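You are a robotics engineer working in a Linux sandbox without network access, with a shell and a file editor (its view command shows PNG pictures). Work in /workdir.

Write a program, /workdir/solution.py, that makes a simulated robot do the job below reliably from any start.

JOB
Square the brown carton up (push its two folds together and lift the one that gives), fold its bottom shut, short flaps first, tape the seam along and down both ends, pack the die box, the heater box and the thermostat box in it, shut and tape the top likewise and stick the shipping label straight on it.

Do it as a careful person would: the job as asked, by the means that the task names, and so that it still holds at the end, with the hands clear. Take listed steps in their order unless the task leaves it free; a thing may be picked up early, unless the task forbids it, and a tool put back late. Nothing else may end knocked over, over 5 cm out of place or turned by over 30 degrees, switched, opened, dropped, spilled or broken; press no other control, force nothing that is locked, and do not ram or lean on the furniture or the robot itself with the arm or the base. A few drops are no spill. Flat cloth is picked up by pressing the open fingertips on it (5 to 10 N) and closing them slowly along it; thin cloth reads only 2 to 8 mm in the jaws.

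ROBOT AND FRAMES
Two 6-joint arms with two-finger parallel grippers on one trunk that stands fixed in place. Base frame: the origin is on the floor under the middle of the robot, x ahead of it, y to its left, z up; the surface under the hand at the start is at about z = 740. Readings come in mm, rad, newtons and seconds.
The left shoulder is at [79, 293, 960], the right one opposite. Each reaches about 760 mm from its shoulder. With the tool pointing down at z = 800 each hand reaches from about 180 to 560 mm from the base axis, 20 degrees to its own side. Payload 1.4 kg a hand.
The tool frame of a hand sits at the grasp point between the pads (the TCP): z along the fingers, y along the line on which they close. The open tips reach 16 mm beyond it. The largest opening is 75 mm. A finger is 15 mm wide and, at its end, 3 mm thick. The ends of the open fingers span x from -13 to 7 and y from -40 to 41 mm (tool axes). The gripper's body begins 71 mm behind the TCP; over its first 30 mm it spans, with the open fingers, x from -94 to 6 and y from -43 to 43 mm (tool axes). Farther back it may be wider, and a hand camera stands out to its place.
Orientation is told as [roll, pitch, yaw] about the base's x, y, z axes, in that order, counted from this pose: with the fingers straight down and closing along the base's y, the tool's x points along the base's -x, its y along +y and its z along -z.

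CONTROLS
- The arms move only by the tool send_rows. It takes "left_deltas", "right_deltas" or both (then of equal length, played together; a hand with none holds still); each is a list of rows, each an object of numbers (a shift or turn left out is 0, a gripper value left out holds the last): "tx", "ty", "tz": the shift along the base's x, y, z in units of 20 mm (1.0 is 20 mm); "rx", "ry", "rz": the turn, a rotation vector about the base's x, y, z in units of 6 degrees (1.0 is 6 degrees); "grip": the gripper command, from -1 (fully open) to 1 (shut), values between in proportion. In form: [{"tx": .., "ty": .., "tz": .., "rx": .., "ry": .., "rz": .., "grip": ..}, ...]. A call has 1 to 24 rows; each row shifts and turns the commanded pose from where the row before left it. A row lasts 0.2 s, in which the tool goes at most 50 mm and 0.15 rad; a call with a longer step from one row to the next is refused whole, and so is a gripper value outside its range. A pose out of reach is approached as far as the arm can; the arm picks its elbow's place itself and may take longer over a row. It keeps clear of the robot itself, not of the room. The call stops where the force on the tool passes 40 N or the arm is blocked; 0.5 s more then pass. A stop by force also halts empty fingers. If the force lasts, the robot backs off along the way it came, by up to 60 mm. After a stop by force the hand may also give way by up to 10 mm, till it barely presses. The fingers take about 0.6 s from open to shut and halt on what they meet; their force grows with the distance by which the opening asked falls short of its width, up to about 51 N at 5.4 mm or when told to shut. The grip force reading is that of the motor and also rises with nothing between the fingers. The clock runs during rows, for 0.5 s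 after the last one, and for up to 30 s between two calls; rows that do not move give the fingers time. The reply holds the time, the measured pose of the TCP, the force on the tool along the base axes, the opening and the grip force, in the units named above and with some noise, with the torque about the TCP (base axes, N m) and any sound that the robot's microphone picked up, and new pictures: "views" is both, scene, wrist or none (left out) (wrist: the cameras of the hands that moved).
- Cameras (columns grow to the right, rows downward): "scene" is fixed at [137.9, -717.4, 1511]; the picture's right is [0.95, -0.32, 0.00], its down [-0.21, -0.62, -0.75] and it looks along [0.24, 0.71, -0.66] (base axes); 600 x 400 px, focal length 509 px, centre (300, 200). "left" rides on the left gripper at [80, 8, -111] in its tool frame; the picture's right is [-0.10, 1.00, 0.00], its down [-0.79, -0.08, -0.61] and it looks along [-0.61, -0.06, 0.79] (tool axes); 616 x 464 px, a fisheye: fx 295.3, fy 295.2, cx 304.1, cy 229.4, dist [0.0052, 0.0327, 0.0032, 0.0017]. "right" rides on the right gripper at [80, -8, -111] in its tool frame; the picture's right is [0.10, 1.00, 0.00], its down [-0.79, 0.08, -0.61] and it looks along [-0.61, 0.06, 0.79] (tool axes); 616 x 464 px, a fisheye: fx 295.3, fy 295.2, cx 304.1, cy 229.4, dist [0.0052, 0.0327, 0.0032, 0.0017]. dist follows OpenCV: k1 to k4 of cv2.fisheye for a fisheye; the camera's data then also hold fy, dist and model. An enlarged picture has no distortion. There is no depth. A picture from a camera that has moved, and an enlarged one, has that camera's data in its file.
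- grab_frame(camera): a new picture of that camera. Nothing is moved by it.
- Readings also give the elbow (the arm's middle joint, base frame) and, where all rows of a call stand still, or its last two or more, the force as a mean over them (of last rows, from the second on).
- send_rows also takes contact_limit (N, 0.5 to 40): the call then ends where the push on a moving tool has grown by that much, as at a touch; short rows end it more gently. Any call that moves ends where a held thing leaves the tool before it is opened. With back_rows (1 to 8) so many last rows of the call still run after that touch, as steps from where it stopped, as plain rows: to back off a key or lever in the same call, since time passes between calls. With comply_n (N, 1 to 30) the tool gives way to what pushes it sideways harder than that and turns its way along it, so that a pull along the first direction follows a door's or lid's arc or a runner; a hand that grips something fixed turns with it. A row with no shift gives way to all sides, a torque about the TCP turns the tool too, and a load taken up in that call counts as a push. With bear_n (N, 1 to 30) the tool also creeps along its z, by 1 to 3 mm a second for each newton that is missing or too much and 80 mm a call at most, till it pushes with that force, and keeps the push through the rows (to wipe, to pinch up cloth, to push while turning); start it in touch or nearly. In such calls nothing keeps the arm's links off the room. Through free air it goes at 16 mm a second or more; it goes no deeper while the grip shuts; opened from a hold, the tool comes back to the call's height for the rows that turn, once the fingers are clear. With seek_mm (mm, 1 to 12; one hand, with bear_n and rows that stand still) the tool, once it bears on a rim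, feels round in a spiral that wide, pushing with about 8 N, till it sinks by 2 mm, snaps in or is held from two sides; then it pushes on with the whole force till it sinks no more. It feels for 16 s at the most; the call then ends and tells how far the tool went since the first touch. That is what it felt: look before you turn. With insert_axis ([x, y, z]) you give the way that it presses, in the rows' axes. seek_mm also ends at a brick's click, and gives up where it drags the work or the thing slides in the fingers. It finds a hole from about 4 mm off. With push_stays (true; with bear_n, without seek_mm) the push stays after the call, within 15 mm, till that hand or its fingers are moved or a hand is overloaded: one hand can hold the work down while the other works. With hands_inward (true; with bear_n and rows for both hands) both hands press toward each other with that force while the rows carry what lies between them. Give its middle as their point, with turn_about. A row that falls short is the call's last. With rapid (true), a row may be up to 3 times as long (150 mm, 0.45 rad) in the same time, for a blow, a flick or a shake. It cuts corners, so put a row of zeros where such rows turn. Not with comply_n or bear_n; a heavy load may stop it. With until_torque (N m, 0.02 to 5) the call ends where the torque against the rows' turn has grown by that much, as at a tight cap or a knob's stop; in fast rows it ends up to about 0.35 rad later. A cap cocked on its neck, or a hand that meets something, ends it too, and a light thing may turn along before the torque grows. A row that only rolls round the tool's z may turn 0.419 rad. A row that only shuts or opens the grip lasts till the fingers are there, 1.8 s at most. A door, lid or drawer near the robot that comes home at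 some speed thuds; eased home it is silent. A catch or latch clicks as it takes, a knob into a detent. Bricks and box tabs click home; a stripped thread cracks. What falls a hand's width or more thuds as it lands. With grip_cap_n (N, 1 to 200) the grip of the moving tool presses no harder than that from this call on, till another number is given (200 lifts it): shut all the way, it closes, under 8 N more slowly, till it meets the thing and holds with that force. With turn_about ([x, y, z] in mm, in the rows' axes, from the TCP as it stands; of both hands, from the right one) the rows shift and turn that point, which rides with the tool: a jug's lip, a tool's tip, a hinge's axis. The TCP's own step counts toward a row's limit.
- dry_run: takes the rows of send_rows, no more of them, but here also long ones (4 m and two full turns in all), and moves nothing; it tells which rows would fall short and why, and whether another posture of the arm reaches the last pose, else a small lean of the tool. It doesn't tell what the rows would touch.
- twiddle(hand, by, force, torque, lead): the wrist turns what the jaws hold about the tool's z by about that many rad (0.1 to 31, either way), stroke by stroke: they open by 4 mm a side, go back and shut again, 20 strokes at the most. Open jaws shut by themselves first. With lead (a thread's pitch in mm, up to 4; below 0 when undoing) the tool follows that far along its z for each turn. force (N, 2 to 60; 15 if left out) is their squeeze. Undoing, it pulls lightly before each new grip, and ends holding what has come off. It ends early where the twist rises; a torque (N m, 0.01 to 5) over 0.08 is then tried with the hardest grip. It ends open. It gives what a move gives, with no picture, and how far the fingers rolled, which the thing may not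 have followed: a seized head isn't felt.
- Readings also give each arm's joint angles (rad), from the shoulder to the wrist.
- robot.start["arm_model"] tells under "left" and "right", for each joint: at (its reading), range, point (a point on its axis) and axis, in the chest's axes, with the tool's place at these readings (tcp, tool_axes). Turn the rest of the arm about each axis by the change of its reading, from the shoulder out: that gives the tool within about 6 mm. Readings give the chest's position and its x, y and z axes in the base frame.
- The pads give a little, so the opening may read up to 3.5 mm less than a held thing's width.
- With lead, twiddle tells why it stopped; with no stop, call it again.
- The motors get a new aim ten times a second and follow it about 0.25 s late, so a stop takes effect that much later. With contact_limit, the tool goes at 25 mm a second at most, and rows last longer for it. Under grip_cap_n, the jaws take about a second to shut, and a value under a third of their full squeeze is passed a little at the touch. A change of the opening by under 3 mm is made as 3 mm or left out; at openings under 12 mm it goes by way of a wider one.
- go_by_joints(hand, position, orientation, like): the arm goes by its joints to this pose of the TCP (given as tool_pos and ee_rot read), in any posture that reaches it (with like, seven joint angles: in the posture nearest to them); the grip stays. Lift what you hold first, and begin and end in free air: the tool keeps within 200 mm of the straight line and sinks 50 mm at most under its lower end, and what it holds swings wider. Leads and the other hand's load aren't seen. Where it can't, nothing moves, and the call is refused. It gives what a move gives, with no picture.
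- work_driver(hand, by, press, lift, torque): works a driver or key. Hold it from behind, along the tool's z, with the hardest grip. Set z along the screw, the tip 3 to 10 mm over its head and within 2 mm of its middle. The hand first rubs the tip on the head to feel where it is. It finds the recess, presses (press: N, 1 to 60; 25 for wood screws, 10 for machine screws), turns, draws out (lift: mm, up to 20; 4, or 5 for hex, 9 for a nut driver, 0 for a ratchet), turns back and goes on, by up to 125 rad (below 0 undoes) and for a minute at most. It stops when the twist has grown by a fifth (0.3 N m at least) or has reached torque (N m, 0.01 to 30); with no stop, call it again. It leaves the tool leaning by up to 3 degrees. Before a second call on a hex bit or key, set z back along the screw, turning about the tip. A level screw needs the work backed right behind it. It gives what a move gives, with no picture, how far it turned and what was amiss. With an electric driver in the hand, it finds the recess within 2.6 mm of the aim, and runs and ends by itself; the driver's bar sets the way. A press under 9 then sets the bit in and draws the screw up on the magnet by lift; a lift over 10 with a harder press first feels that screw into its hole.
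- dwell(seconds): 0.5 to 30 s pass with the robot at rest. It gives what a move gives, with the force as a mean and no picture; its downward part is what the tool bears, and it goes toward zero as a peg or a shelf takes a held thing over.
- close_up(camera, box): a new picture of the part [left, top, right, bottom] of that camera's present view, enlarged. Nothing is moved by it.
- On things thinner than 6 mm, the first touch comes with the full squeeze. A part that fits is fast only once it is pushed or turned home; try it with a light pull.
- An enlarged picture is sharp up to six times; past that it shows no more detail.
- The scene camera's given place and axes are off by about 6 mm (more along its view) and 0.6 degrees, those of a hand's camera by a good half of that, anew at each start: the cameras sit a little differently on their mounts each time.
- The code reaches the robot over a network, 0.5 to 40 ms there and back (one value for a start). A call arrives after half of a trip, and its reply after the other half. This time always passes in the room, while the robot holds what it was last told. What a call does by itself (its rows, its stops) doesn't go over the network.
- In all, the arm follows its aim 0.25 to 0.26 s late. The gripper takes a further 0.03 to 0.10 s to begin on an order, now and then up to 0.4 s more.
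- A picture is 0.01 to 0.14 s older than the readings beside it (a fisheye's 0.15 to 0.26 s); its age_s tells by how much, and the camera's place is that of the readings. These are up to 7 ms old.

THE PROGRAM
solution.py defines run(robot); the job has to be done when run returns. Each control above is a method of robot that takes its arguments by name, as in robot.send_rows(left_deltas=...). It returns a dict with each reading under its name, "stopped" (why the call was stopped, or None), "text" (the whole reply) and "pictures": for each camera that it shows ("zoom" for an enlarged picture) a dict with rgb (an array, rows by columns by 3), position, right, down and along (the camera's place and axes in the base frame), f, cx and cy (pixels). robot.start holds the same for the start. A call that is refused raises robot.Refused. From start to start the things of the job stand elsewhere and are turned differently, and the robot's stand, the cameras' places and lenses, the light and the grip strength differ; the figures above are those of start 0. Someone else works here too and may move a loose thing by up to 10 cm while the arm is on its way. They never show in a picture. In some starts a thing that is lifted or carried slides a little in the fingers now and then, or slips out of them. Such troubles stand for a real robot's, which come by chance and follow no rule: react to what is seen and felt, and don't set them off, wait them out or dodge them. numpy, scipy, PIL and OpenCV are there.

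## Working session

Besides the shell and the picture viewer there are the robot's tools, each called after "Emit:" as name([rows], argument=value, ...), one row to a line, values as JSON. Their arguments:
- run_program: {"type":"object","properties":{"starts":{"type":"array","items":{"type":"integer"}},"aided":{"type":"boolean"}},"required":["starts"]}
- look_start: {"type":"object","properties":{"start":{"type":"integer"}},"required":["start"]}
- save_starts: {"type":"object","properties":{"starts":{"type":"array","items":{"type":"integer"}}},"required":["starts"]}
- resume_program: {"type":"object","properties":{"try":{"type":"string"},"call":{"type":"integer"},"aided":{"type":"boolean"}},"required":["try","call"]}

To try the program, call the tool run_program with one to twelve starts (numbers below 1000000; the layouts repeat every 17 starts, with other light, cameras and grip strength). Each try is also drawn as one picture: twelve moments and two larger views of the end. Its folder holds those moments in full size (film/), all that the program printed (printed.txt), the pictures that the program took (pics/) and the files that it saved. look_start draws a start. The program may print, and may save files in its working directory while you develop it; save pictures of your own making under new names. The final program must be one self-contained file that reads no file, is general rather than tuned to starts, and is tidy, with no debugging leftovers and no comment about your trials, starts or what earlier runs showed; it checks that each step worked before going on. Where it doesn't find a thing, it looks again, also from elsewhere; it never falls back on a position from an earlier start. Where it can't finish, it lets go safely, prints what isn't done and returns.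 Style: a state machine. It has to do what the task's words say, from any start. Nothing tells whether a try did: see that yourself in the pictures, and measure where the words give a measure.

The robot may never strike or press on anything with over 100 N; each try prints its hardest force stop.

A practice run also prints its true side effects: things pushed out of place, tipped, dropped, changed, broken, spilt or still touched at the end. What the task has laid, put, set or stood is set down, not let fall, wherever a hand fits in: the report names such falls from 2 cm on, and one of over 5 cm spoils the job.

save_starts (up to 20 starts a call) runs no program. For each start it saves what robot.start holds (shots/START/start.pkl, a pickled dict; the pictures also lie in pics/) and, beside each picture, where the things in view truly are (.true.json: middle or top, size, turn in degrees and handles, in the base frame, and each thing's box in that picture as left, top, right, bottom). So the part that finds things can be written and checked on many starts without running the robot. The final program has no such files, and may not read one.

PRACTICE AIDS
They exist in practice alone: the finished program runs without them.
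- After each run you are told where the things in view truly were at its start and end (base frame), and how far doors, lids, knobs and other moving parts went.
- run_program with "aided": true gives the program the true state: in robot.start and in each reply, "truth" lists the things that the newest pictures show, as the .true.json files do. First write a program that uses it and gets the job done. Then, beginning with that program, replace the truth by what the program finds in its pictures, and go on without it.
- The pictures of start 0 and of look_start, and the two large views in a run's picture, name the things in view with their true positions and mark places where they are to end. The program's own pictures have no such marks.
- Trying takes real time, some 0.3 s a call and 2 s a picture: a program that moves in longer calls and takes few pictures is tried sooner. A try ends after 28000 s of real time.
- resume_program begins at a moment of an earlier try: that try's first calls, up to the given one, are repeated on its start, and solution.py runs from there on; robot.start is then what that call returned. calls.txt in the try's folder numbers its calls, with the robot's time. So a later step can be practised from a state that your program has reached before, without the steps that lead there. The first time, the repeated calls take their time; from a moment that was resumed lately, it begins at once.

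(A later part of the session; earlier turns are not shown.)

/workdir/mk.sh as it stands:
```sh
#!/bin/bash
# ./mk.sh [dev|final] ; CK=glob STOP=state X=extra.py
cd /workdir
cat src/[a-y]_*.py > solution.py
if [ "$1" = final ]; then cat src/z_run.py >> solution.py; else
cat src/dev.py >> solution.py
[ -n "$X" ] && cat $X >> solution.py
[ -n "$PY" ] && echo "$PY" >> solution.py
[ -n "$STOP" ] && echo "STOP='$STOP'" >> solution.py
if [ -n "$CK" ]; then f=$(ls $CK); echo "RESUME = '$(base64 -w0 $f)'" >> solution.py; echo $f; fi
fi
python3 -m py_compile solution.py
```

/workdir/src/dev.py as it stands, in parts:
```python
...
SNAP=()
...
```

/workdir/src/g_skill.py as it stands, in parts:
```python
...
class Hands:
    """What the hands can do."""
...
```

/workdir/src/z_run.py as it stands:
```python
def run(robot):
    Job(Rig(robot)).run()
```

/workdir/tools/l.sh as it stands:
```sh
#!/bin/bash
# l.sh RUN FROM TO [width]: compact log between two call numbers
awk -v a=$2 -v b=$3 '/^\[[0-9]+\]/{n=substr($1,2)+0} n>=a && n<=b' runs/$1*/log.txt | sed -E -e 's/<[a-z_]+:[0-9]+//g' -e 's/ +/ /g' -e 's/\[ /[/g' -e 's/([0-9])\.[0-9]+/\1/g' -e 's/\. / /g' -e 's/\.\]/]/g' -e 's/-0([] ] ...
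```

```bash
cd /workdir && for s in 0 1 2 11; do echo "## $s"; grep -E "^===|TROUBLE" runs/076_start$s/log.txt | awk '/^===/{printf "%s@%s ", substr($2,1,9), $4; next}{print "\n" $0}' | cut -c1-420; echo; done
```

```text
## 0
survey@0 ready_gun@14 make_room@34 square_up@34 
TROUBLE the carton isn't between the fingers ['square_up:1689', 'shift_carton:1305', 'clamp:1254', 'check:1241', 'expect:29']
square_up@59 
TROUBLE the folds aren't between the fingers ['square_up:1694', 'touch_folds:1727', 'expect:29']
square_up@87 square_up@133 stand_up@135 fold_shor@148 fold_shor@160 crease_sh@171 fold_long@181 fold_long@203 tape_end@215 check_tap@267 tape_end@269 check_tap@345 tip_over@347 stand_up@376 pack@391 pack@429 pack@451 pack@471 fold_shor@495 fold_shor@522 crease_sh@534 fold_long@547 fold_long@571 
TROUBLE the flap doesn't give ['fold_long_flap:1811', 'fold:1367', 'expect:29']
crease_sh@580 

## 1
survey@0 ready_gun@14 make_room@31 make_room@45 
TROUBLE the thermostat box is no longer where it was ['make_room:1676', 'move_box:1645', 'take:1403', 'grasp:1387', 'recheck:2054', 'recheck:1163', 'expect:29']
make_room@48 make_room@62 square_up@62 
TROUBLE the carton isn't between the fingers ['square_up:1689', 'shift_carton:1305', 'clamp:1254', 'check:1241', 'expect:29']
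square_up@72 
TROUBLE the carton doesn't open ['square_up:1696', 'lift_fold:1748']
square_up@112 

## 2
survey@0 ready_gun@14 make_room@31 square_up@31 square_up@81 stand_up@82 
TROUBLE the carton isn't between the fingers ['stand_up:1773', 'roll_carton:1328', 'clamp:1254', 'check:1241', 'expect:29']
stand_up@92 fold_shor@95 fold_shor@118 crease_sh@128 fold_long@137 fold_long@162 tape_end@173 check_tap@222 tape_end@224 check_tap@300 tip_over@302 
TROUBLE the carton doesn't lie down ['tip_over:1881', 'expect:29']
tip_over@327 
TROUBLE the carton doesn't lie down ['tip_over:1881', 'expect:29']
tip_over@351 

## 11
survey@0 ready_gun@14 make_room@31 make_room@47 square_up@47 
TROUBLE the carton isn't between the fingers ['square_up:1689', 'shift_carton:1305', 'clamp:1254', 'check:1241', 'expect:29']
square_up@72 square_up@115 stand_up@116 fold_shor@130 fold_shor@153 crease_sh@162 fold_long@172 fold_long@196 tape_end@208 check_tap@260 tape_end@262 check_tap@341 
TROUBLE shows

TROUBLE the tape isn't on the seam ['check_tape:1868', 'expect:29']
tape_end@343 
```

```bash
cd /workdir && tools/l.sh 076_start0 34 59 200; echo; tools/l.sh 076_start1 62 72 200; echo; tools/l.sh 076_start11 47 72 200
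```

```text
[34] t59 leave:1455<ready_gun: | r [378 -583 837] e[1 0 2] r1 F[0 0 -2] g52
=== make_room call 34 t59
=== square_up call 34 t59
[35] t62 make_way:697 | r [447 -674 1173] e[0 2 5] r0 F[0 0 -1] g52
[36] pic#14 scene C[304,-127,742]y-30t0
 LOCATE carton x=[362 -161 -31 2 0 0 0 0] err=?
[37] pic#15 scene C[304,-127,742]y-30t0
 LOCATE carton x=[362 -161 -31 2 0 0 0 0] err=?
[38] t68 clamp:1242 | l [435 -42 815] e[1 -1 4] r1 F[-3 2 1] g0 | r [287 -280 810] e[-3 2 0] r1 F[1 -1 -1] g0
[39] pic#16 left C[304,-127,742]y-30t0
[40] pic#17 right C[304,-127,742]y-30t0
 RECHECK carton x=[360 -161 -31 2 0 0 0 0] err=[-4 1 -1] m1 s0 n214
[41] t69 clamp:1244 | l [431 -45 763] e[0 1 -1] r0 F[0 0 1] g0 | r [293 -277 762] e[0 0 -2] r1 F[0 1 1] g0
[42] t71 clamp:1246 | l [431 -47 744] e[0 0 9] r0 F[-2 3 9] g0 | r [291 -276 742] e[-2 0 8 ] r1 F[0 -4 12] g0
[43] t73 clamp:1248 | l [425 -57 746] e[0 0 1] r1 F[2 4 3] g0 | r [300 -266 744] e[0 0 1] r0 F[-1 -2 2] g0
[44] t74 clamp:1253 | l [434 -70 755] e[0 -4 1] r1 F[-1 7 0] g0 | r [284 -260 752] e[-1 -1 0] r0 F[-1 -4 -1] g0
[45] t76 clamp:1253 | l [446 -85 757] e[0 -3 3] r1 F[0 7 1] g0 | r [266 -245 752] e[0 0 0] r0 F[-2 -4 -1] g0
[46] t77 clamp:1253 | l [447 -85 746] e[0 -2 2] r1 F[3 4 0] g0 | r [264 -244 743] e[-1 1 1 ] r1 F[-3 -4 4] g0
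[47] t78 clamp:1255 | l [456 -79 749] e[0 -4 2 ] r1 F[-5 3 1] g0 | r [257 -253 746] e[1 0 1] r1 F[1 1 -2] g0
[48] t80 clamp:1256 | l [461 -78 813] e[1 -7 -1 ] r1 F[-1 -1 -1] g0 | r [257 -257 814] e[5 0 2] r1 F[0 1 -2] g0
[49] t83 make_way:697<s | r [441 -269 1081] e[-1 -1 0] r0 F[0 0 -1] g0
[50] pic#18 scene C[313,-112,742]y-48t0
 LOCATE carton x=[357 -163 -49 2 0 0 0 0] err=[-1 0 0]
[51] t88 clamp:1242 | l [230 -19 810] e[-2 1 0] r0 F[2 -1 -1] g0 | r [481 -304 808] e[-1 0 -2] r1 F[-4 0 0] g0
[52] pic#19 left C[313,-112,742]y-48t0
[53] pic#20 right C[313,-112,742]y-48t0
 RECHECK carton x=[354 -164 -48 2 0 0 0 0] err=[-5 0 0] m0 s0 n346
[55] t90 clamp:1244 | l [236 -25 764] e[0 0 0] r0 F[0 1 0] g0
[55] t90 clamp:1244 | l [236 -25 764] e[0 0 0] r0 F[0 1 0] g0 | r [479 -300 763] e[1 0 -1] r1 F[-1 -1 1] g0
[56] t92 clamp:1246 | l [239 -29 748] e[3 -4 13] r1 F[-4 1 13] g0 | r [477 -300 743] e[-1 0 8] r0 F[-1 -1 8] g0
[57] t94 clamp:1248 | l [249 -35 745] e[4 0 -2] r1 F[0 1 0] g0 | r [473 -297 743] e[2 -6 0] r1 F[1 -5 3] g0
[58] t96 clamp:1253 | l [277 -8 755] e[-1 2 -2] r1 F[-5 6 1] g0 | r [421 -323 750] e[-1 -1 -3 ] r1 F[4 -4 -2] g0
[59] t98 clamp:1253 | l [348 -18 763] e[8 -19 5] r5 F[-4 3 1] g0 | r [333 -324 752] e[-6 17 0] r3 F[2 -1 -1] g0
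TROUBLE the carton isn't between the fingers ['square_up:1689', 'shift_carton:1305', 'clamp:1254', 'check:1241', 'expect:29']
=== square_up call 59 t98

[62] t95 leave:1455<make_room: | l [508 105 838] e[-1 2 -4] r0 F[0 1 -2] g70
=== make_room call 62 t95
=== square_up call 62 t95
[63] pic#18 scene C[481,-162,742]y-108t0
 LOCATE carton x=[462 -228 -107 2 0 0 0 0] err=[1 0 0]
[64] pic#19 scene C[481,-162,742]y-108t0
 LOCATE carton x=[462 -228 -107 2 0 0 0 0] err=[1 0 0]
[65] t100 clamp:1242 | l [516 -48 808] e[-2 0 -2] r1 F[3 -2 0] g0 | r [402 -405 807] e[-2 3 -2] r1 F[3 -2 0] g0
[66] pic#20 left C[481,-162,742]y-108t0
[67] pic#21 right C[481,-162,742]y-108t0
 RECHECK carton x=[463 -231 -108 2 0 0 0 0] err=[3 -2 0] m0 s0 n227
[69] t102 clamp:1244 | l [519 -53 764] e[2 0 0] r0 F[4 -3 -1] g0
[69] t102 clamp:1244 | l [519 -53 764] e[2 0 0] r0 F[4 -3 -1] g0 | r [408 -402 766] e[1 0 1] r1 F[0 -1 1] g0
[70] t104 clamp:1246 | l [517 -55 744] e[0 -1 10 ] r0 F[-2 3 6] g0 | r [406 -403 740] e[-1 0 5] r0 F[0 0 8] g0
[71] t106 clamp:1248 | l [510 -70 746] e[-3 -5 1] r1 F[3 2 3] g0 | r [409 -394 741] e[-1 -2 0] r1 F[3 -3 1] g0
[72] t108 clamp:1253 | l [470 -56 767] e[2 -31 13] r6 F[3 -2 -2] g0 | r [412 -340 753] e[5 21 3] r5 F[2 0 -1] g0
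TROUBLE the carton isn't between the fingers ['square_up:1689', 'shift_carton:1305', 'clamp:1254', 'check:1241', 'expect:29']
=== square_up call 72 t108
[62] pic#18 scene 
 LOCATE carton x=[369 -144 227 2 0 0 0 0] err=?
[63] t109 clamp:1242 | l [494 -5 809] e[-3 0 0] r1 F[-6 3 -1] g0 | r [242 -285 811] e[0 -2 1] r0 F[2 -1 -1] g0
[64] pic#19 left C[417,-89,742]y-133t0
[65] pic#20 right C[417,-89,742]y-133t0
 RECHECK carton x=[372 -144 227 2 0 0 0 0] err=[2 -3 0] m0 s0 n275
[67] t112 clamp:1244 | r [251 -279 767] e[5 0 1] r1 F[1 0 -2] g0
[68] t113 clamp:1244 | r [247 -279 764] e[1 -1 0] r0 F[-1 0 0] g0
[68] t113 clamp:1244 | l [495 -9 765] e[1 0 0] r0 F[0 0 2] g0 | r [247 -279 764] e[1 -1 0] r0 F[-1 0 0] g0
[69] t114 clamp:1246 | l [493 -9 743] e[0 0 9] r0 F[-1 2 8] g0 | r [240 -277 742] e[-5 1 8 ] r2 F[-1 -6 20] g0
[70] t117 clamp:1248 | l [479 -26 745] e[-6 -8 2] r2 F[0 2 0] g0 | r [242 -276 743] e[-12 -6 1 ] r3 F[-2 -9 11] g0
[71] t118 clamp:1253 | l [446 -5 755] e[-1 -11 1] r2 F[3 -3 -2] g0 | r [302 -296 753] e[2 6 1 ] r2 F[-2 1 0] g0
[72] t121 clamp:1253 | l [384 -14 764] e[4 -29 10] r7 F[2 -2 -1] g0 | r [378 -303 756] e[-2 23 4] r5 F[-3 0 1] g0
TROUBLE the carton isn't between the fingers ['square_up:1689', 'shift_carton:1305', 'clamp:1254', 'check:1241', 'expect:29']
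=== square_up call 72 t121

[47] t84 leave:1455<make_room: | l [362 118 846] e[0 0 -2] r1 F[-1 0 -2] g70
=== make_room call 47 t84
=== square_up call 47 t84
[48] pic#14 scene 
 LOCATE carton x=[357 -127 179 2 0 0 0 0] err=[-1 -3 0]
[49] pic#15 scene 
 LOCATE carton x=[358 -126 179 2 0 0 0 0] err=[-1 -2 0]
[50] t89 clamp:1242 | l [360 14 811] e[0 0 1] r1 F[-5 2 0] g0
[51] t92 clamp:1242 | r [353 -266 812] e[-1 0 1] r1 F[3 0 -1] g0
[52] pic#16 left 
[53] pic#17 right 
 RECHECK carton x=[358 -124 178 2 0 0 0 0] err=[0 0 0] m0 s0 n207
[54] t93 clamp:1244 | l [360 8 765] e[0 0 0] r1 F[0 1 1] g0 | r [353 -260 765] e[-1 0 0] r1 F[0 -1 1] g0
[55] t95 clamp:1246 | l [362 7 743] e[1 0 8] r0 F[-1 4 6] g0 | r [353 -261 740] e[-2 0 6] r1 F[0 -2 12] g0
[56] t97 clamp:1248 | l [367 -11 745] e[6 -6 1] r2 F[4 4 2] g0 | r [355 -253 742] e[0 -4 2] r1 F[0 -4 0] g0
[57] t99 clamp:1253 | l [322 -18 748] e[-1 -1 -4] r1 F[3 2 -3] g0 | r [403 -245 750] e[1 3 0] r1 F[-2 -4 0] g0
[58] t101 clamp:1253 | l [282 -59 750] e[3 1 -2] r1 F[-1 1 -3] g0 | r [458 -221 750] e[-2 2 0] r1 F[0 -3 0] g0
[59] t102 clamp:1253 | l [281 -59 745] e[2 1 2] r1 F[-3 7 9] g0 | r [457 -221 743] e[-3 2 2] r1 F[2 -3 4] g0
[60] t103 clamp:1255 | l [274 -54 746] e[3 -2 0] r1 F[3 -2 -2] g0 | r [471 -230 745] e[1 1 1] r0 F[-4 0 1] g0
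[61] t104 clamp:1256 | l [272 -51 814] e[6 -3 1] r1 F[0 0 -3] g0 | r [478 -234 809] e[3 1 -1] r1 F[-1 0 -1] g0
[62] pic#18 scene 
 LOCATE carton x=[369 -144 227 2 0 0 0 0] err=?
[63] t109 clamp:1242 | l [494 -5 809] e[-3 0 0] r1 F[-6 3 -1] g0 | r [242 -285 811] e[0 -2 1] r0 F[2 -1 -1] g0
[64] pic#19 left C[417,-89,742]y-133t0
[65] pic#20 right C[417,-89,742]y-133t0
 RECHECK carton x=[372 -144 227 2 0 0 0 0] err=[2 -3 0] m0 s0 n275
[67] t112 clamp:1244 | r [251 -279 767] e[5 0 1] r1 F[1 0 -2] g0
[68] t113 clamp:1244 | r [247 -279 764] e[1 -1 0] r0 F[-1 0 0] g0
[68] t113 clamp:1244 | l [495 -9 765] e[1 0 0] r0 F[0 0 2] g0 | r [247 -279 764] e[1 -1 0] r0 F[-1 0 0] g0
[69] t114 clamp:1246 | l [493 -9 743] e[0 0 9] r0 F[-1 2 8] g0 | r [240 -277 742] e[-5 1 8 ] r2 F[-1 -6 20] g0
[70] t117 clamp:1248 | l [479 -26 745] e[-6 -8 2] r2 F[0 2 0] g0 | r [242 -276 743] e[-12 -6 1 ] r3 F[-2 -9 11] g0
[71] t118 clamp:1253 | l [446 -5 755] e[-1 -11 1] r2 F[3 -3 -2] g0 | r [302 -296 753] e[2 6 1 ] r2 F[-2 1 0] g0
[72] t121 clamp:1253 | l [384 -14 764] e[4 -29 10] r7 F[2 -2 -1] g0 | r [378 -303 756] e[-2 23 4] r5 F[-3 0 1] g0
TROUBLE the carton isn't between the fingers ['square_up:1689', 'shift_carton:1305', 'clamp:1254', 'check:1241', 'expect:29']
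=== square_up call 72 t121
```

```bash
cd /workdir && tools/l.sh 076_start0 76 122 200 | grep -v "pic#\|clamp"; echo; tools/l.sh 076_start1 88 112 200| grep -v "pic#\|clamp"; echo; tools/l.sh 076_start2 50 72 200| grep -v "pic#\|clamp"; echo;  tools/l.sh 076_start11 85 106 200| grep -v "pic#\|clamp"
```

```text
 LOCATE carton x=[344 -171 -90 2 0 0 0 0] err=[-2 1 0]
[77] t127 touch_folds:1713 | l [343 11 809] e[0 0 -1] r0 F[0 0 2] g0 | r [338 -354 808] e[-6 3 -1] r1 F[0 1 1] g0
 RECHECK carton x=[341 -171 -90 2 0 0 0 0] err=[-4 2 0] m0 s0 n253
[80] t128 touch_folds:1715 | l [340 11 763] e[0 0 0] r1 F[0 0 1] g0 | r [343 -356 763] e[1 0 0] r0 F[0 1 1] g0
[81] t130 touch_folds:1716 | l [339 11 741] e[-1 0 8 ] r0 F[-2 2 8] g0 | r [343 -358 741] e[1 -1 8] r0 F[2 -1 8] g0
[82] t131 touch_folds:1719 | l [340 12 740] e[0 1 0] r0 F[3 -3 4] g0
[84] t133 touch_folds:1721 | r [339 -355 754] e[-1 0 0] r0 F[2 -1 -1] g0
[85] t134 touch_folds:1721 | r [340 -356 754] e[0 0 0] r0 F[1 1 0] g0
[86] t135 touch_folds:1721 | r [342 -357 753] e[2 -1 0] r1 F[1 -1 0] g0
[87] t138 touch_folds:1722 | r [341 -318 754] e[0 -1 0] r0 F[2 -1 -2] g0
TROUBLE the folds aren't between the fingers ['square_up:1694', 'touch_folds:1727', 'expect:29']
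=== square_up call 87 t138
[88] t140 back_off:1470 | l [339 59 829] e[0 0 0] r0 F[0 0 -2] g0 | r [340 -361 845] e[0 0 0] r0 F[1 1 -1] g0
[89] t143 make_way:697 | r [504 -319 1178] e[0 0 2] r0 F[1 0 0] g0
 LOCATE carton x=[344 -160 -90 2 0 0 0 0] err=[-2 1 0]
 LOCATE carton x=[343 -160 -90 2 0 0 0 0] err=[-2 1 0]
 RECHECK carton x=[340 -160 -90 2 0 0 0 0] err=[-6 1 0] m0 s0 n308
[104] t163 make_way:697<s | r [502 -312 1176] e[-2 0 2] r1 F[2 -1 0] g0
 LOCATE carton x=[339 -168 -89 2 0 0 0 0] err=[-2 1 0]
[106] t167 touch_folds:1713 | l [337 14 810] e[0 0 0] r0 F[3 -2 0] g0 | r [338 -354 810] e[-2 0 0] r1 F[0 0 1] g0
 RECHECK carton x=[337 -167 -90 2 0 0 0 0] err=[-3 1 0] m0 s0 n245
[110] t169 touch_folds:1715 | l [341 11 765] e[5 -3 3] r1 F[0 0 -1] g0
[111] t170 touch_folds:1715 | l [334 15 763] e[-1 0 1 ] r0 F[2 0 -1] g0
[111] t170 touch_folds:1715 | l [334 15 763] e[-1 0 1 ] r0 F[2 0 -1] g0 | r [339 -353 762] e[0 0 0] r1 F[-1 0 1] g0
[112] t172 touch_folds:1716 | l [335 15 741] e[0 0 7] r1 F[-1 2 7] g0 | r [339 -354 742] e[0 0 8] r0 F[-1 -3 9] g0
[113] t173 touch_folds:1719 | l [335 16 741] e[0 1 0] r1 F[3 -3 3] g0
[115] t175 touch_folds:1721 | r [338 -351 751] e[0 0 0] r0 F[2 -1 -1] g0
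[116] t177 touch_folds:1722 | r [344 -327 751] e[6 -14 0] r3 F[2 -6 0] g0
[117] t179 lift_fold:1745 | l [333 14 741] e[-1 0 0] r1 F[3 1 4] g0 | r [344 -326 751] e[0 1 0] r1 F[-2 -6 1] g0
[118] t180 lift_fold:1745 | l [333 12 743] e[-1 -3 1] r1 F[0 10 3] g0 | r [344 -323 752] e[0 3 1] r1 F[-2 -14 2] g0
[119] t181 lift_fold:1746 | l [333 12 743] e[-1 -3 1] r1 F[2 10 3] g0 | r [345 -322 766] e[0 3 1] r1 F[1 -14 0] g0
[120] t182 lift_fold:1746 | l [333 12 743] e[-1 -2 2 ] r1 F[1 9 1] g0 | r [345 -318 784] e[0 4 2] r1 F[1 -14 1] g0
[121] t183 lift_fold:1746 | l [333 13 742] e[-1 -1 1] r1 F[2 5 2] g0 | r [344 -310 808] e[0 4 2] r1 F[0 -11 3] g0
[122] t184 lift_fold:1749 | l [335 17 741] e[0 1 0] r1 F[1 -1 4] g0 | r [344 -311 808] e[0 3 3] r1 F[2 -5 -1] g0

 LOCATE carton x=[402 -138 -90 2 0 0 0 0] err=[1 0 0]
[89] t129 touch_folds:1713 | l [400 46 807] e[-1 2 -3] r1 F[-2 1 0] g0 | r [401 -326 809] e[0 -1 0] r1 F[-3 2 0] g0
 RECHECK carton x=[399 -139 -90 2 0 0 0 0] err=[-1 -2 0] m0 s0 n256
[93] t131 touch_folds:1715 | r [400 -324 761] e[0 1 -1] r0 F[0 1 0] g0
[94] t132 touch_folds:1715 | l [395 42 760] e[-2 0 -2] r0 F[3 -1 -2] g0
[95] t133 touch_folds:1715 | l [398 42 764] e[0 0 2] r0 F[0 0 -2] g0
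[95] t133 touch_folds:1715 | l [398 42 764] e[0 0 2] r0 F[0 0 -2] g0 | r [399 -325 761] e[0 0 -1] r0 F[1 1 0] g0
[96] t134 touch_folds:1716 | l [401 41 741] e[2 -1 7] r0 F[-2 1 7] g0 | r [397 -325 739] e[-2 0 6] r1 F[1 0 8] g0
[97] t135 touch_folds:1719 | l [402 42 741] e[0 1 0] r1 F[-2 -1 2] g0
[99] t138 touch_folds:1721 | r [402 -324 751] e[0 0 0 ] r0 F[0 0 -1] g0
[100] t140 touch_folds:1722 | r [405 -298 749] e[2 -11 -2] r2 F[3 -5 0] g0
[102] t143 touch_folds:1721 | r [404 -324 754] e[2 0 1] r1 F[-2 1 0] g0
[103] t144 touch_folds:1721 | r [401 -324 753] e[0 0 0] r0 F[0 0 2] g0
[104] t146 touch_folds:1722 | r [406 -298 750] e[3 -11 -3 ] r1 F[3 -3 -1] g0
[105] t147 lift_fold:1745 | l [401 41 742] e[0 0 1] r1 F[-1 1 0] g0 | r [398 -268 762] e[-7 30 12] r8 F[-3 0 1] g0
[106] t148 lift_fold:1745 | l [402 10 755] e[1 -31 14] r6 F[-1 1 -1] g0 | r [395 -236 777] e[-10 61 27 ] r15 F[-1 0 1] g0
[107] t150 lift_fold:1746 | l [406 6 758] e[5 -35 17] r6 F[0 1 0] g0 | r [390 -232 788] e[-15 64 23] r16 F[0 0 -2] g0
[108] t151 lift_fold:1746 | l [406 5 759] e[5 -36 18] r7 F[-2 1 0] g0 | r [390 -230 803] e[-15 62 21] r15 F[0 1 -2] g0
[109] t152 lift_fold:1746 | l [409 8 758] e[7 -33 17] r6 F[1 -2 0] g0 | r [397 -236 819] e[-8 49 15 ] r11 F[1 1 -2] g0
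[110] t154 lift_fold:1747 | l [409 9 757] e[7 -32 16] r6 F[-1 0 -2] g0 | r [394 -246 791] e[-11 48 16] r11 F[0 -1 1] g0
[111] t155 lift_fold:1747 | l [412 26 750] e[10 -15 9 ] r3 F[0 0 1] g0 | r [398 -261 761] e[-7 36 10] r8 F[-1 0 1] g0
[112] t156 lift_fold:1747 | l [413 44 744] e[11 2 3] r3 F[1 -1 0] g0 | r [400 -290 749] e[-5 7 -1] r2 F[1 1 2] g0
TROUBLE the carton doesn't open ['square_up:1696', 'lift_fold:1748']
=== square_up call 112 t156
=== survey call 0 t0
[88] t140 touch_folds:1713 | l [380 28 809] e[1 0 0] r1 F[0 -1 1] g0 | r [378 -341 809] e[0 0 -1] r1 F[4 -1 -1] g0
 RECHECK carton x=[379 -155 270 2 0 0 0 0] err=[-2 -3 0] m0 s0 n252
[92] t143 touch_folds:1715 | l [378 27 762] e[0 0 0] r0 F[-1 1 1] g0 | r [382 -342 762] e[2 0 0] r1 F[-2 1 0] g0
[93] t144 touch_folds:1715 | r [381 -342 762] e[2 0 0] r0 F[0 -1 1] g0
[94] t145 touch_folds:1715 | r [376 -340 761] e[-2 0 0] r0 F[-1 0 0] g0
[94] t145 touch_folds:1715 | l [378 27 762] e[0 0 0] r0 F[-2 1 2] g0 | r [376 -340 761] e[-2 0 0] r0 F[-1 0 0] g0
[95] t146 touch_folds:1716 | l [378 27 740] e[-1 0 7] r0 F[-1 2 7] g0 | r [379 -343 739] e[0 -1 6 ] r0 F[1 0 6] g0
[96] t147 touch_folds:1719 | l [377 27 741] e[0 0 0] r0 F[3 -3 3] g0
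[97] t148 touch_folds:1721 | r [378 -339 750] e[0 0 0] r0 F[1 -1 -2] g0
[98] t151 touch_folds:1722 | r [381 -316 749] e[3 -14 -1] r2 F[2 -5 0] g0
[99] t152 lift_fold:1745 | l [376 25 741] e[-1 -1 1 ] r0 F[2 2 5] g0 | r [383 -315 750] e[1 1 0] r0 F[-2 -6 1] g0
[100] t153 lift_fold:1745 | l [376 24 742] e[-1 -3 2] r0 F[2 11 7] g0 | r [382 -311 751] e[0 4 1] r1 F[-2 -12 1] g0
[101] t154 lift_fold:1746 | l [376 24 743] e[-1 -2 2] r0 F[1 11 5] g0 | r [381 -310 765] e[0 5 0] r1 F[0 -14 -1] g0
[102] t156 lift_fold:1746 | l [376 24 743] e[-1 -2 2] r0 F[2 10 5] g0 | r [381 -306 782] e[0 5 1] r1 F[-1 -14 0] g0
[103] t157 lift_fold:1746 | l [376 25 742] e[-1 -1 1] r0 F[2 6 3] g0 | r [381 -297 808] e[0 6 4] r2 F[0 -9 1] g0
[104] t158 lift_fold:1749 | l [376 28 741] e[-1 1 0] r1 F[3 -2 5] g0 | r [381 -299 808] e[0 4 4] r1 F[0 -4 -1] g0
[105] t159 lift_fold:1749 | l [377 29 741] e[0 2 0] r1 F[3 0 4] g0 | r [383 -292 831] e[2 -8 -3] r2 F[-1 -6 0] g0
[106] t161 lift_fold:1749 | l [377 29 741] e[0 2 0] r1 F[2 -3 4] g0 | r [382 -264 857] e[0 -6 -2] r1 F[2 -4 0] g0
[107] t162 lift_fold:1749 | l [377 29 741] e[0 2 0] r1 F[3 -1 4] g0 | r [384 -228 875] e[2 -4 -1] r1 F[3 -4 0] g0
[108] t164 lift_fold:1749 | l [377 29 741] e[0 2 0] r1 F[2 -3 4] g0 | r [383 -190 884] e[1 -1 0] r0 F[4 -2 0] g0
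[109] t166 lift_fold:1749 | l [377 30 739] e[0 3 -1] r0 F[0 2 10] g0 | r [382 -152 884] e[0 0 1] r0 F[3 -2 1] g0
[110] t169 overbend:1761 | r [383 -170 885] e[1 -5 16] r3 F[-4 -1 10] g0
[111] t172 overbend:1762 | l [376 226 911] e[-1 -1 0] r1 F[0 0 -1] g0
[112] t176 swing:1760 | r [384 -75 845] e[3 -20 28] r6 F[-4 -5 10] g0

 RECHECK carton x=[378 -124 -91 2 0 0 0 0] err=[-3 1 0] m0 s0 n261
[52] t79 touch_folds:1715 | l [380 59 760] e[0 1 -1] r0 F[-2 2 1] g0
[53] t80 touch_folds:1715 | l [381 57 762] e[0 0 0] r0 F[-2 1 0] g0
[53] t80 touch_folds:1715 | l [381 57 762] e[0 0 0] r0 F[-2 1 0] g0 | r [377 -310 761] e[0 0 0] r0 F[1 -1 1] g0
[54] t82 touch_folds:1716 | l [381 58 742] e[0 0 9 ] r1 F[0 3 7] g0 | r [376 -311 742] e[0 -1 9 ] r0 F[0 -1 8] g0
[55] t83 touch_folds:1719 | l [382 59 743] e[0 1 0] r1 F[3 -2 4] g0
[57] t85 touch_folds:1721 | r [377 -309 752] e[1 0 0] r0 F[0 0 -2] g0
[58] t86 touch_folds:1721 | r [373 -307 751] e[-3 0 -1] r0 F[3 -1 -2] g0
[59] t87 touch_folds:1721 | r [378 -308 753] e[1 0 0] r0 F[0 0 -1] g0
[60] t90 touch_folds:1722 | r [378 -286 751] e[1 -16 -1] r2 F[2 -7 0] g0
[62] t92 touch_folds:1721 | r [376 -307 754] e[0 0 0] r0 F[-2 0 1] g0
[63] t94 touch_folds:1721 | r [377 -308 754] e[0 0 0 ] r0 F[-2 1 1] g0
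[64] t96 touch_folds:1722 | r [380 -286 752] e[3 -16 -2 ] r3 F[2 -7 1] g0
[65] t97 lift_fold:1745 | l [380 57 744] e[-1 -1 1] r1 F[1 3 4] g0 | r [380 -285 752] e[0 1 0] r0 F[-3 -6 1] g0
[66] t98 lift_fold:1745 | l [379 56 745] e[-1 -1 2] r1 F[1 12 4] g0 | r [380 -281 753] e[0 5 1] r1 F[-2 -13 1] g0
[67] t99 lift_fold:1746 | l [379 57 745] e[-1 -1 2] r1 F[1 11 3] g0 | r [380 -279 767] e[0 5 0] r1 F[1 -14 -1] g0
[68] t100 lift_fold:1746 | l [379 57 745] e[-1 -1 2] r1 F[2 10 2] g0 | r [380 -276 783] e[0 5 0 ] r1 F[0 -14 -1] g0
[69] t102 lift_fold:1746 | l [379 58 744] e[-1 0 2] r1 F[1 7 2] g0 | r [380 -268 808] e[0 5 2 ] r1 F[-1 -10 1] g0
[70] t103 lift_fold:1749 | l [380 61 743] e[-1 2 1] r1 F[2 0 3] g0 | r [380 -269 809] e[0 3 2] r1 F[0 -4 -2] g0
[71] t104 lift_fold:1749 | l [380 62 743] e[0 3 0] r1 F[3 0 3] g0 | r [383 -261 834] e[2 -7 -3] r2 F[1 -6 -1] g0
[72] t106 lift_fold:1749 | l [380 62 743] e[-1 3 0] r1 F[3 -1 4] g0 | r [384 -231 860] e[2 -4 -1] r1 F[0 -3 -1] g0

 LOCATE carton x=[379 -154 270 2 0 0 0 0] err=[-1 -2 0 ]
[88] t140 touch_folds:1713 | l [380 28 809] e[1 0 0] r1 F[0 -1 1] g0 | r [378 -341 809] e[0 0 -1] r1 F[4 -1 -1] g0
 RECHECK carton x=[379 -155 270 2 0 0 0 0] err=[-2 -3 0] m0 s0 n252
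[92] t143 touch_folds:1715 | l [378 27 762] e[0 0 0] r0 F[-1 1 1] g0 | r [382 -342 762] e[2 0 0] r1 F[-2 1 0] g0
[93] t144 touch_folds:1715 | r [381 -342 762] e[2 0 0] r0 F[0 -1 1] g0
[94] t145 touch_folds:1715 | r [376 -340 761] e[-2 0 0] r0 F[-1 0 0] g0
[94] t145 touch_folds:1715 | l [378 27 762] e[0 0 0] r0 F[-2 1 2] g0 | r [376 -340 761] e[-2 0 0] r0 F[-1 0 0] g0
[95] t146 touch_folds:1716 | l [378 27 740] e[-1 0 7] r0 F[-1 2 7] g0 | r [379 -343 739] e[0 -1 6 ] r0 F[1 0 6] g0
[96] t147 touch_folds:1719 | l [377 27 741] e[0 0 0] r0 F[3 -3 3] g0
[97] t148 touch_folds:1721 | r [378 -339 750] e[0 0 0] r0 F[1 -1 -2] g0
[98] t151 touch_folds:1722 | r [381 -316 749] e[3 -14 -1] r2 F[2 -5 0] g0
[99] t152 lift_fold:1745 | l [376 25 741] e[-1 -1 1 ] r0 F[2 2 5] g0 | r [383 -315 750] e[1 1 0] r0 F[-2 -6 1] g0
[100] t153 lift_fold:1745 | l [376 24 742] e[-1 -3 2] r0 F[2 11 7] g0 | r [382 -311 751] e[0 4 1] r1 F[-2 -12 1] g0
[101] t154 lift_fold:1746 | l [376 24 743] e[-1 -2 2] r0 F[1 11 5] g0 | r [381 -310 765] e[0 5 0] r1 F[0 -14 -1] g0
[102] t156 lift_fold:1746 | l [376 24 743] e[-1 -2 2] r0 F[2 10 5] g0 | r [381 -306 782] e[0 5 1] r1 F[-1 -14 0] g0
[103] t157 lift_fold:1746 | l [376 25 742] e[-1 -1 1] r0 F[2 6 3] g0 | r [381 -297 808] e[0 6 4] r2 F[0 -9 1] g0
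[104] t158 lift_fold:1749 | l [376 28 741] e[-1 1 0] r1 F[3 -2 5] g0 | r [381 -299 808] e[0 4 4] r1 F[0 -4 -1] g0
[105] t159 lift_fold:1749 | l [377 29 741] e[0 2 0] r1 F[3 0 4] g0 | r [383 -292 831] e[2 -8 -3] r2 F[-1 -6 0] g0
[106] t161 lift_fold:1749 | l [377 29 741] e[0 2 0] r1 F[2 -3 4] g0 | r [382 -264 857] e[0 -6 -2] r1 F[2 -4 0] g0
```

```bash
cd /workdir && tools/l.sh 076_start2 81 95 200; echo; tools/l.sh 076_start2 311 351 200; echo; tools/l.sh 076_start0 361 391 200
```

```text
[81] t147 overbend:1766 | r [382 -187 929] e[0 1 0] r1 F[-1 0 -1] g0
=== square_up call 81 t147
[82] pic#19 scene C[391,-46,742]y-88t0 lw=82
 LOCATE carton x=[392 -55 -87 81 0 0 0 0] err=[0 1 0]
=== stand_up call 82 t147
[83] t151 make_way:697 | r [370 -283 1238] e[-4 0 5] r1 F[0 1 -2] g0
[84] pic#20 scene C[391,-46,742]y-88t0 lw=82
 LOCATE carton x=[392 -56 -88 81 0 0 0 0] err=[0 0 0]
[85] t155 clamp:1242 | l [354 81 875] e[1 2 2 ] r0 F[3 0 0] g0 | r [362 -181 868] e[-1 0 -5] r2 F[1 0 1] g0
[86] pic#21 left C[391,-46,742]y-88t0 lw=82
[87] pic#22 right C[391,-46,742]y-88t0 lw=82
 RECHECK carton x=[391 -56 -87 80 0 0 0 0] err=[0 0 0] m0 s0 n35
[89] t158 clamp:1244 | r [364 -174 771] e[0 0 -1] r0 F[-1 0 -1] g0
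[89] t158 clamp:1244 | l [353 73 772] e[0 0 0] r0 F[1 1 2] g0 | r [364 -174 771] e[0 0 -1] r0 F[-1 0 -1] g0
[90] t160 clamp:1248 | l [358 54 774] e[4 0 1] r1 F[1 4 -1] g0 | r [362 -156 773] e[0 -1 0] r1 F[2 -4 -2] g0
[91] t163 clamp:1253 | l [339 -26 912] e[-5 -2 -3] r1 F[1 4 -3] g0 | r [355 -229 918] e[1 2 2] r1 F[1 -3 -2] g0
[92] t164 clamp:1253 | l [359 -46 910] e[4 -23 17] r6 F[-1 1 2] g0 | r [357 -216 899] e[-6 15 6] r5 F[0 0 1] g0
TROUBLE the carton isn't between the fingers ['stand_up:1773', 'roll_carton:1328', 'clamp:1254', 'check:1241', 'expect:29']
=== stand_up call 92 t164
[93] t167 back_off:1470 | l [343 3 995] e[0 -2 0] r0 F[0 -1 -2] g0 | r [332 -278 974] e[0 0 1 ] r0 F[0 1 -2] g0
[94] t170 make_way:697 | r [346 -430 1239] e[-2 0 6] r1 F[0 0 -1] g0
[95] pic#23 scene C[344,-154,861]y-61t90 lw=70
 LOCATE carton x=[416 -140 -61 71 0 0 0 0] err=[0 1 0]
=== fold_short_flap call 95 t170

[311] t518 clamp:1248 | l [333 -48 881] e[0 1 1] r0 F[-4 1 0] g0 | r [472 -203 874] e[-3 0 -4] r1 F[1 -2 0] g0
[312] t520 clamp:1253 | l [354 -31 879] e[-2 1 -3] r1 F[-5 7 -1] g0 | r [447 -218 883] e[0 1 0] r1 F[5 -6 -1] g0
[313] t522 clamp:1253 | l [400 -20 883] e[0 0 0] r1 F[-3 7 -2] g0 | r [401 -228 886] e[0 0 3] r1 F[3 -6 -1] g0
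[314] t523 clamp:1253 | l [400 -21 880] e[0 0 0] r1 F[0 4 2] g0 | r [398 -229 876] e[-1 0 -3 ] r1 F[1 -6 1] g0
[315] t524 clamp:1255 | l [401 -1 881] e[0 0 0] r0 F[3 -2 -1] g0 | r [399 -246 884] e[0 2 1] r0 F[1 1 -2] g0
[316] t526 clamp:1256 | l [400 4 971] e[0 -1 1] r0 F[0 0 -2] g0 | r [400 -253 971] e[0 2 1] r1 F[0 0 -2] g0
[317] pic#70 scene C[472,-129,861]y89t90 fb=90 kb=90 lb=90 lw=88 rb=90
 LOCATE carton x=[402 -124 -271 89 0 0 0 0] err=[2 2 0]
[318] t529 clamp:1242 | l [360 7 939] e[1 0 -1] r0 F[4 -1 1] g0 | r [354 -253 939] e[-1 0 -1] r0 F[-3 1 -1] g0
[319] pic#71 left C[472,-129,861]y89t90 fb=90 kb=90 lb=90 lw=88 rb=90
[320] pic#72 right C[472,-129,861]y89t90 fb=90 kb=90 lb=90 lw=88 rb=90
 RECHECK carton x=[401 -125 -91 88 0 0 0 0] err=[0 1 0] m0 s0 n91
[321] t531 clamp:1244 | l [356 2 841] e[-1 1 0] r1 F[0 0 2] g0 | r [355 -249 840] e[-1 -1 0 ] r1 F[0 0 1] g0
[322] t532 clamp:1248 | l [363 -20 844] e[4 -1 3] r2 F[0 2 -1] g0 | r [353 -229 839] e[-2 -2 0] r1 F[0 -3 -2] g0
[323] t535 clamp:1253 | l [368 -22 909] e[-2 -1 -4] r1 F[-1 4 -2] g0 | r [370 -231 911] e[1 -2 -2] r1 F[0 -4 -2] g0
[324] t537 clamp:1253 | l [386 -23 867] e[5 -2 10 ] r2 F[-1 5 3] g0 | r [388 -232 860] e[9 -2 3 ] r3 F[1 -5 3] g0
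[325] t538 clamp:1255 | l [379 -1 860] e[-1 0 0] r0 F[2 -2 -1] g0 | r [378 -247 862] e[0 1 1] r0 F[-2 0 0] g0
[326] t539 clamp:1256 | l [383 3 959] e[2 -2 1] r1 F[-1 0 -1] g0 | r [379 -253 958] e[1 1 0] r1 F[-2 1 -2] g0
[327] pic#73 scene C[358,-131,792]y87t90 fb=90 lb=90 lw=88 rb=90
 LOCATE carton x=[431 -131 -92 92 0 0 0 0] err=[1 1 0]
TROUBLE the carton doesn't lie down ['tip_over:1881', 'expect:29']
=== tip_over call 327 t539
[328] t542 back_off:1470 | l [367 55 1040] e[-1 0 -2] r1 F[2 -2 0] g0 | r [371 -272 987] e[-2 0 0] r1 F[-1 1 -2] g0
[329] pic#74 scene C[358,-131,792]y87t90 fb=90 kb=90 lb=90 lw=88
 LOCATE carton x=[431 -131 -92 91 0 0 0 0] err=[1 1 0]
[330] pic#75 scene C[358,-131,792]y87t90 fb=90 kb=90 lb=90 lw=88
 LOCATE carton x=[431 -131 -92 91 0 0 0 0] err=[1 1 0]
[331] t547 clamp:1242 | l [438 -2 970] e[2 0 1] r1 F[-2 2 -1] g0 | r [427 -262 968] e[1 0 -1] r1 F[1 -1 2] g0
[332] pic#76 left C[358,-131,792]y87t90 fb=90 lb=90 lw=88 rb=90
[333] pic#77 right C[358,-131,792]y87t90 fb=90 lb=90 lw=88 rb=90
 RECHECK carton x=[433 -131 -93 91 0 0 0 0] err=[3 1 0] m0 s0 n127
[334] t548 clamp:1244 | l [436 -6 880] e[0 0 1] r0 F[1 0 2] g0 | r [426 -254 881] e[0 0 1] r0 F[0 -1 1] g0
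[335] t550 clamp:1248 | l [436 -29 885] e[0 -2 5] r2 F[1 3 0] g0 | r [425 -229 880] e[-1 5 1] r2 F[1 -3 0] g0
[336] t552 clamp:1253 | l [424 -33 884] e[2 -8 1 ] r2 F[5 2 1] g0 | r [413 -227 883] e[-3 5 0] r2 F[2 -5 0] g0
[337] t553 clamp:1253 | l [400 -27 884] e[0 -6 1] r1 F[4 3 0] g0 | r [398 -221 886] e[-2 8 2] r2 F[2 -6 -1] g0
[338] t554 clamp:1253 | l [399 -29 881] e[0 -8 2 ] r2 F[2 4 2] g0 | r [399 -221 882] e[-1 8 3] r2 F[1 -4 0] g0
[339] t555 clamp:1255 | l [395 0 880] e[-4 1 -1] r1 F[3 -2 -2] g0 | r [401 -248 884] e[0 1 2] r1 F[-2 2 -1] g0
[340] t557 clamp:1256 | l [400 5 970] e[0 0 1 ] r1 F[-1 -1 -2] g0 | r [401 -253 970] e[1 1 1] r1 F[-1 1 -1] g0
[341] pic#78 scene C[326,-130,792]y90t90 fb=90 lb=90 lw=88 rb=90
 LOCATE carton x=[400 -127 -90 91 0 0 0 0] err=[1 1 0]
[342] t560 clamp:1242 | l [353 4 937] e[-1 0 -2] r0 F[4 -1 0] g0 | r [354 -258 939] e[-1 -1 -1] r1 F[0 1 0] g0
[343] pic#79 left C[326,-130,792]y90t90 fb=90 lb=90 lw=88 rb=90
[344] pic#80 right C[326,-130,792]y90t90 fb=90 lb=90 lw=88 rb=90
 RECHECK carton x=[400 -127 -90 92 0 0 0 0] err=[1 1 0 ] m0 s0 n96
[345] t562 clamp:1244 | l [352 -2 840] e[-1 0 0] r0 F[1 1 1] g0 | r [355 -251 840] e[0 0 0] r0 F[0 0 2] g0
[346] t563 clamp:1248 | l [360 -24 844] e[5 0 3] r2 F[1 3 0] g0 | r [352 -233 839] e[-3 -1 -1] r1 F[-1 -4 -1] g0
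[347] t566 clamp:1253 | l [366 -22 908] e[-3 0 -5] r1 F[0 4 -2] g0 | r [372 -230 913] e[2 0 0] r0 F[0 -5 -2] g0
[348] t568 clamp:1253 | l [378 -23 859] e[0 -1 2] r1 F[0 4 1] g0 | r [382 -230 857] e[2 -1 0] r1 F[0 -5 2] g0
[349] t569 clamp:1255 | l [377 -1 859] e[-1 0 0] r0 F[2 -2 0] g0 | r [381 -249 862] e[1 0 2] r0 F[-3 1 0] g0
[350] t570 clamp:1256 | l [381 3 959] e[2 -1 2] r1 F[0 0 -1] g0 | r [380 -255 958] e[1 0 1] r1 F[0 0 -2] g0
[351] pic#81 scene C[335,-128,792]y89t90 fb=90 lb=90 lw=88 rb=90
 LOCATE carton x=[408 -126 -91 91 0 0 0 0] err=[0 1 0]
TROUBLE the carton doesn't lie down ['tip_over:1881', 'expect:29']
=== tip_over call 351 t570

[361] t603 clamp:1255 | l [386 0 878] e[0 0 -3] r0 F[3 -3 -1] g0 | r [384 -247 879] e[-1 2 -2] r1 F[-1 1 -2] g0
[362] t604 clamp:1256 | l [387 3 975] e[2 -2 5] r1 F[-1 0 -2] g0 | r [386 -253 974] e[1 2 5] r2 F[0 1 -1] g0
[363] t606 make_way:697<t | r [321 -207 1112] e[0 -1 3] r0 F[0 -1 -1] g0
[364] pic#82 scene C[460,-130,861]y89t90 fb=90 kb=90 lb=90 lw=88 rb=90
 LOCATE carton x=[387 -125 -271 88 0 0 0 0] err=[-1 2 0]
[365] t610 clamp:1242 | l [344 6 938] e[0 0 -2] r1 F[3 -1 0] g0 | r [335 -252 934] e[-4 1 -5] r2 F[-3 1 -1] g0
[366] pic#83 left C[460,-130,861]y89t90 fb=90 kb=90 lb=90 lw=88 rb=90
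[367] pic#84 right C[460,-130,861]y89t90 fb=90 kb=90 lb=90 lw=88 rb=90
 RECHECK carton x=[386 -126 -91 88 0 0 0 0] err=[-1 1 0] m0 s0 n88
[369] t613 clamp:1244 | r [340 -250 838] e[1 -1 -2] r1 F[-1 0 0] g0
[369] t613 clamp:1244 | l [347 0 841] e[2 0 1] r0 F[1 1 1] g0 | r [340 -250 838] e[1 -1 -2] r1 F[-1 0 0] g0
[370] t615 clamp:1248 | l [347 -24 845] e[3 -4 4] r2 F[2 2 -1] g0 | r [341 -230 842] e[1 -2 2] r1 F[2 -3 -2] g0
[371] t617 clamp:1253 | l [354 -25 912] e[-1 -4 -1] r1 F[0 3 -3] g0 | r [353 -231 910] e[1 -2 -3] r0 F[0 -4 -3] g0
[372] t619 clamp:1253 | l [369 -25 866] e[2 -4 9] r2 F[1 6 4] g0 | r [367 -230 861] e[5 -1 3] r1 F[0 -6 2] g0
[373] t620 clamp:1255 | l [365 -2 859] e[-1 -1 0] r1 F[3 -2 0] g0 | r [362 -250 859] e[1 -1 0] r1 F[-2 2 0] g0
[374] t622 clamp:1256 | l [367 3 960] e[0 -2 3 ] r1 F[-1 -1 -2] g0 | r [364 -257 960] e[3 -2 2] r1 F[0 1 -2] g0
[375] t625 make_way:697 | r [363 -309 1232] e[-1 0 4 ] r1 F[0 -1 -2] g0
[376] pic#85 scene C[283,-127,742]y88t0 fb=90 kb=90 lb=90 lw=88 rb=90
 LOCATE carton x=[281 -124 -92 90 0 0 0 0] err=[-2 0 0]
=== stand_up call 376 t625
[377] pic#86 scene C[283,-127,742]y88t0 fb=90 kb=90 lb=90 lw=88 rb=90
 LOCATE carton x=[281 -124 -92 90 0 0 0 0] err=[-2 0 0]
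[378] t630 clamp:1242 | l [246 7 872] e[0 1 -1] r1 F[3 0 0] g0
[379] t633 clamp:1242 | r [237 -251 873] e[-2 2 0] r2 F[0 0 2] g0
[380] pic#87 left C[283,-127,742]y88t0 fb=90 kb=90 lb=90 lw=88
[381] pic#88 right C[283,-127,742]y88t0 fb=90 kb=90 lb=90 lw=88
 RECHECK carton x=[280 -124 -92 91 0 0 0 0] err=[-3 1 0] m0 s0 n76
[383] t636 clamp:1244 | l [248 -1 773] e[1 -1 0] r1 F[2 -1 -2] g0 | r [240 -250 771] e[1 -2 -2] r1 F[-1 1 0] g0
[384] t637 clamp:1244 | r [239 -248 773] e[0 0 0] r0 F[-1 0 0] g0
[384] t637 clamp:1244 | l [248 -1 773] e[1 -1 0] r1 F[2 -2 -2] g0 | r [239 -248 773] e[0 0 0] r0 F[-1 0 0] g0
[385] t639 clamp:1248 | l [249 -17 775] e[3 2 1] r0 F[2 3 -1] g0 | r [239 -228 776] e[0 0 2] r1 F[-1 -3 0] g0
[386] t642 clamp:1253 | l [335 -20 855] e[-1 0 1] r0 F[-3 6 0] g0 | r [334 -229 853] e[2 -1 -1] r1 F[-2 -4 0] g0
[387] t643 clamp:1253 | l [344 -18 831] e[-3 1 2] r1 F[-3 7 1] g0 | r [338 -227 837] e[-2 0 9] r1 F[-4 -7 7] g0
[388] t645 clamp:1255 | l [345 3 827] e[-2 2 -3] r1 F[3 -2 -1] g0 | r [341 -247 831] e[0 0 0] r0 F[-3 1 -1] g0
[389] t646 clamp:1256 | l [348 7 932] e[0 1 4 ] r1 F[0 -1 -2] g0 | r [343 -257 928] e[2 -2 0] r0 F[0 0 -2] g0
[390] t649 make_way:697 | l [509 272 1187] e[-6 2 4 ] r1 F[0 -1 -1] g0 | r [477 -447 1172] e[-1 0 0] r0 F[1 0 -1] g0
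[391] pic#89 scene C[303,-123,792]y88t90
 LOCATE carton x=[373 -121 -93 92 0 0 0 0] err=?
=== pack call 391 t649
```

```bash
cd /workdir && ls runs/076_start2/ck_* | tail -4 && cat > /tmp/x1.py <<'E'
_clamp=Hands.clamp
def clamp2(self,path,half,hover,squeeze=6):
    global SNAP
    if hover==100:
        fine=[]
        for (p,a),(q,b) in zip(path,path[1:]): fine+=[(p+s*(q-p),a) for s in (0,.33,.67)]
        path=fine+[path[-1]]; SNAP=('clamp',)
    try: _clamp(self,path,half,hover,squeeze)
    finally: SNAP=()
Hands.clamp=clamp2
E
CK='runs/076_start2/ck_0302*' X=/tmp/x1.py PY="MAXT=1" STOP=stand_up ./mk.sh
```

```text
runs/076_start2/ck_0300_check_tape.pkl
runs/076_start2/ck_0302_tip_over.pkl
runs/076_start2/ck_0327_tip_over.pkl
runs/076_start2/ck_0351_tip_over.pkl
runs/076_start2/ck_0302_tip_over.pkl
```

Emit:
resume_program(try="076_start2", call=302, aided=true)

```text
start 2: the program ran to its end; ended at 545 s after 40 calls; force stops 0; side effects: none; picture: runs/077_start2/film.png
truly, at the start (base frame, mm): brown carton middle [430.0, -14.0, 742.0], turned -98.0 degrees; die box middle [592.0, 103.0, 760.0], turned -47.0 degrees; brown carton inside top [386.0, -8.0, 813.0], turned -98.0 degrees; heater box middle [343.0, 170.0, 758.0], turned -16.0 degrees; thermostat box middle [296.0, 374.0, 759.0], turned -28.0 degrees; shipping label middle [463.0, 330.0, 815.0], turned -116.0 degrees; red tape gun middle [392.0, -423.0, 769.0], turned 6.0 degrees; label feeder middle [486.0, 319.0, 777.0], turned -116.0 degrees; brown carton left bottom flap middle [353.0, 26.0, 748.0], turned to 0.0 degrees (shut 90.0, open 0.0); brown carton left wall middle [434.0, 16.0, 748.0], turned to 2.0 degrees (shut 90.0, open 0.0); brown carton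 front bottom flap middle [345.0, -3.0, 742.0], turned to 0.0 degrees (shut 90.0, open 0.0); brown carton right bottom flap middle [326.0, -172.0, 744.0], turned to -0.0 degrees (shut 90.0, open 0.0); brown carton right wall middle [408.0, -183.0, 744.0], turned to 2.0 degrees (shut 90.0, open 0.0); brown carton back bottom flap middle [327.0, -142.0, 751.0], turned to 0.0 degrees (shut 90.0, open 0.0); brown carton left top flap middle [516.0, 5.0, 748.0], turned to 0.0 degrees (shut 90.0, open 0.0); brown carton back wall middle [412.0, -153.0, 751.0], turned to 178.0 degrees (shut 90.0, open 0.0)
truly, at the end (base frame, mm): brown carton middle [318.0, -129.0, 742.0], turned 88.0 degrees; die box middle [592.0, 103.0, 760.0], turned -47.0 degrees; heater box middle [343.0, 170.0, 758.0], turned -16.0 degrees; thermostat box middle [296.0, 374.0, 759.0], turned -28.0 degrees; shipping label middle [463.0, 330.0, 815.0], turned -116.0 degrees; brown carton right wall middle [322.0, -25.0, 814.0], turned to 88.2 degrees (shut 90.0, open 0.0); brown carton back wall middle [318.0, -125.0, 885.0], turned to 91.8 degrees (shut 90.0, open 0.0); brown carton left wall middle [315.0, -228.0, 814.0], turned to 88.2 degrees (shut 90.0, open 0.0); brown carton right bottom flap middle [367.0, -62.0, 815.0], turned to 90.0 degrees (shut 90.0, open 0.0); brown carton back bottom flap middle [369.0, -126.0, 850.0], turned to 90.3 degrees (shut 90.0, open 0.0); brown carton right top flap middle [239.0, -22.0, 813.0], turned to 0.0 degrees (shut 90.0, open 0.0); brown carton back top flap middle [232.0, -122.0, 885.0], turned to 1.0 degrees (shut 90.0, open 0.0); brown carton left top flap middle [232.0, -225.0, 814.0], turned to 1.3 degrees (shut 90.0, open 0.0); brown carton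 front bottom flap middle [369.0, -130.0, 777.0], turned to 90.3 degrees (shut 90.0, open 0.0); brown carton front top flap middle [232.0, -126.0, 742.0], turned to 0.5 degrees (shut 90.0, open 0.0); red tape gun middle [434.0, -504.0, 769.0], turned 44.0 degrees
truly, parts that move: brown carton left bottom flap turns from 90 (shut) to 0 (open) degrees: 0 at the start, 0 to 140.3 on the way, 90 at the end; brown carton left wall turns from 90 (shut) to 0 (open) degrees: 2 at the start, 2 to 135 on the way, 88.2 at the end; brown carton front bottom flap turns from 90 (shut) to 0 (open) degrees: 0 at the start, -0.2 to 90.4 on the way, 90.3 at the end; brown carton right bottom flap turns from 90 (shut) to 0 (open) degrees: -0 at the start, -0 to 139.8 on the way, 90 at the end; brown carton right wall turns from 90 (shut) to 0 (open) degrees: 2 at the start, 2 to 135 on the way, 88.2 at the end; brown carton back bottom flap turns from 90 (shut) to 0 (open) degrees: 0 at the start, -0.5 to 90.3 on the way, 90.3 at the end; brown carton left top flap turns from 90 (shut) to 0 (open) degrees: 0 at the start, 0 to 1.4 on the way, 1.3 at the end; brown carton back wall turns from 90 (shut) to 0 (open) degrees: 178 at the start, 45 to 178 on the way, 91.8 at the end
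calls 342 t 545
```

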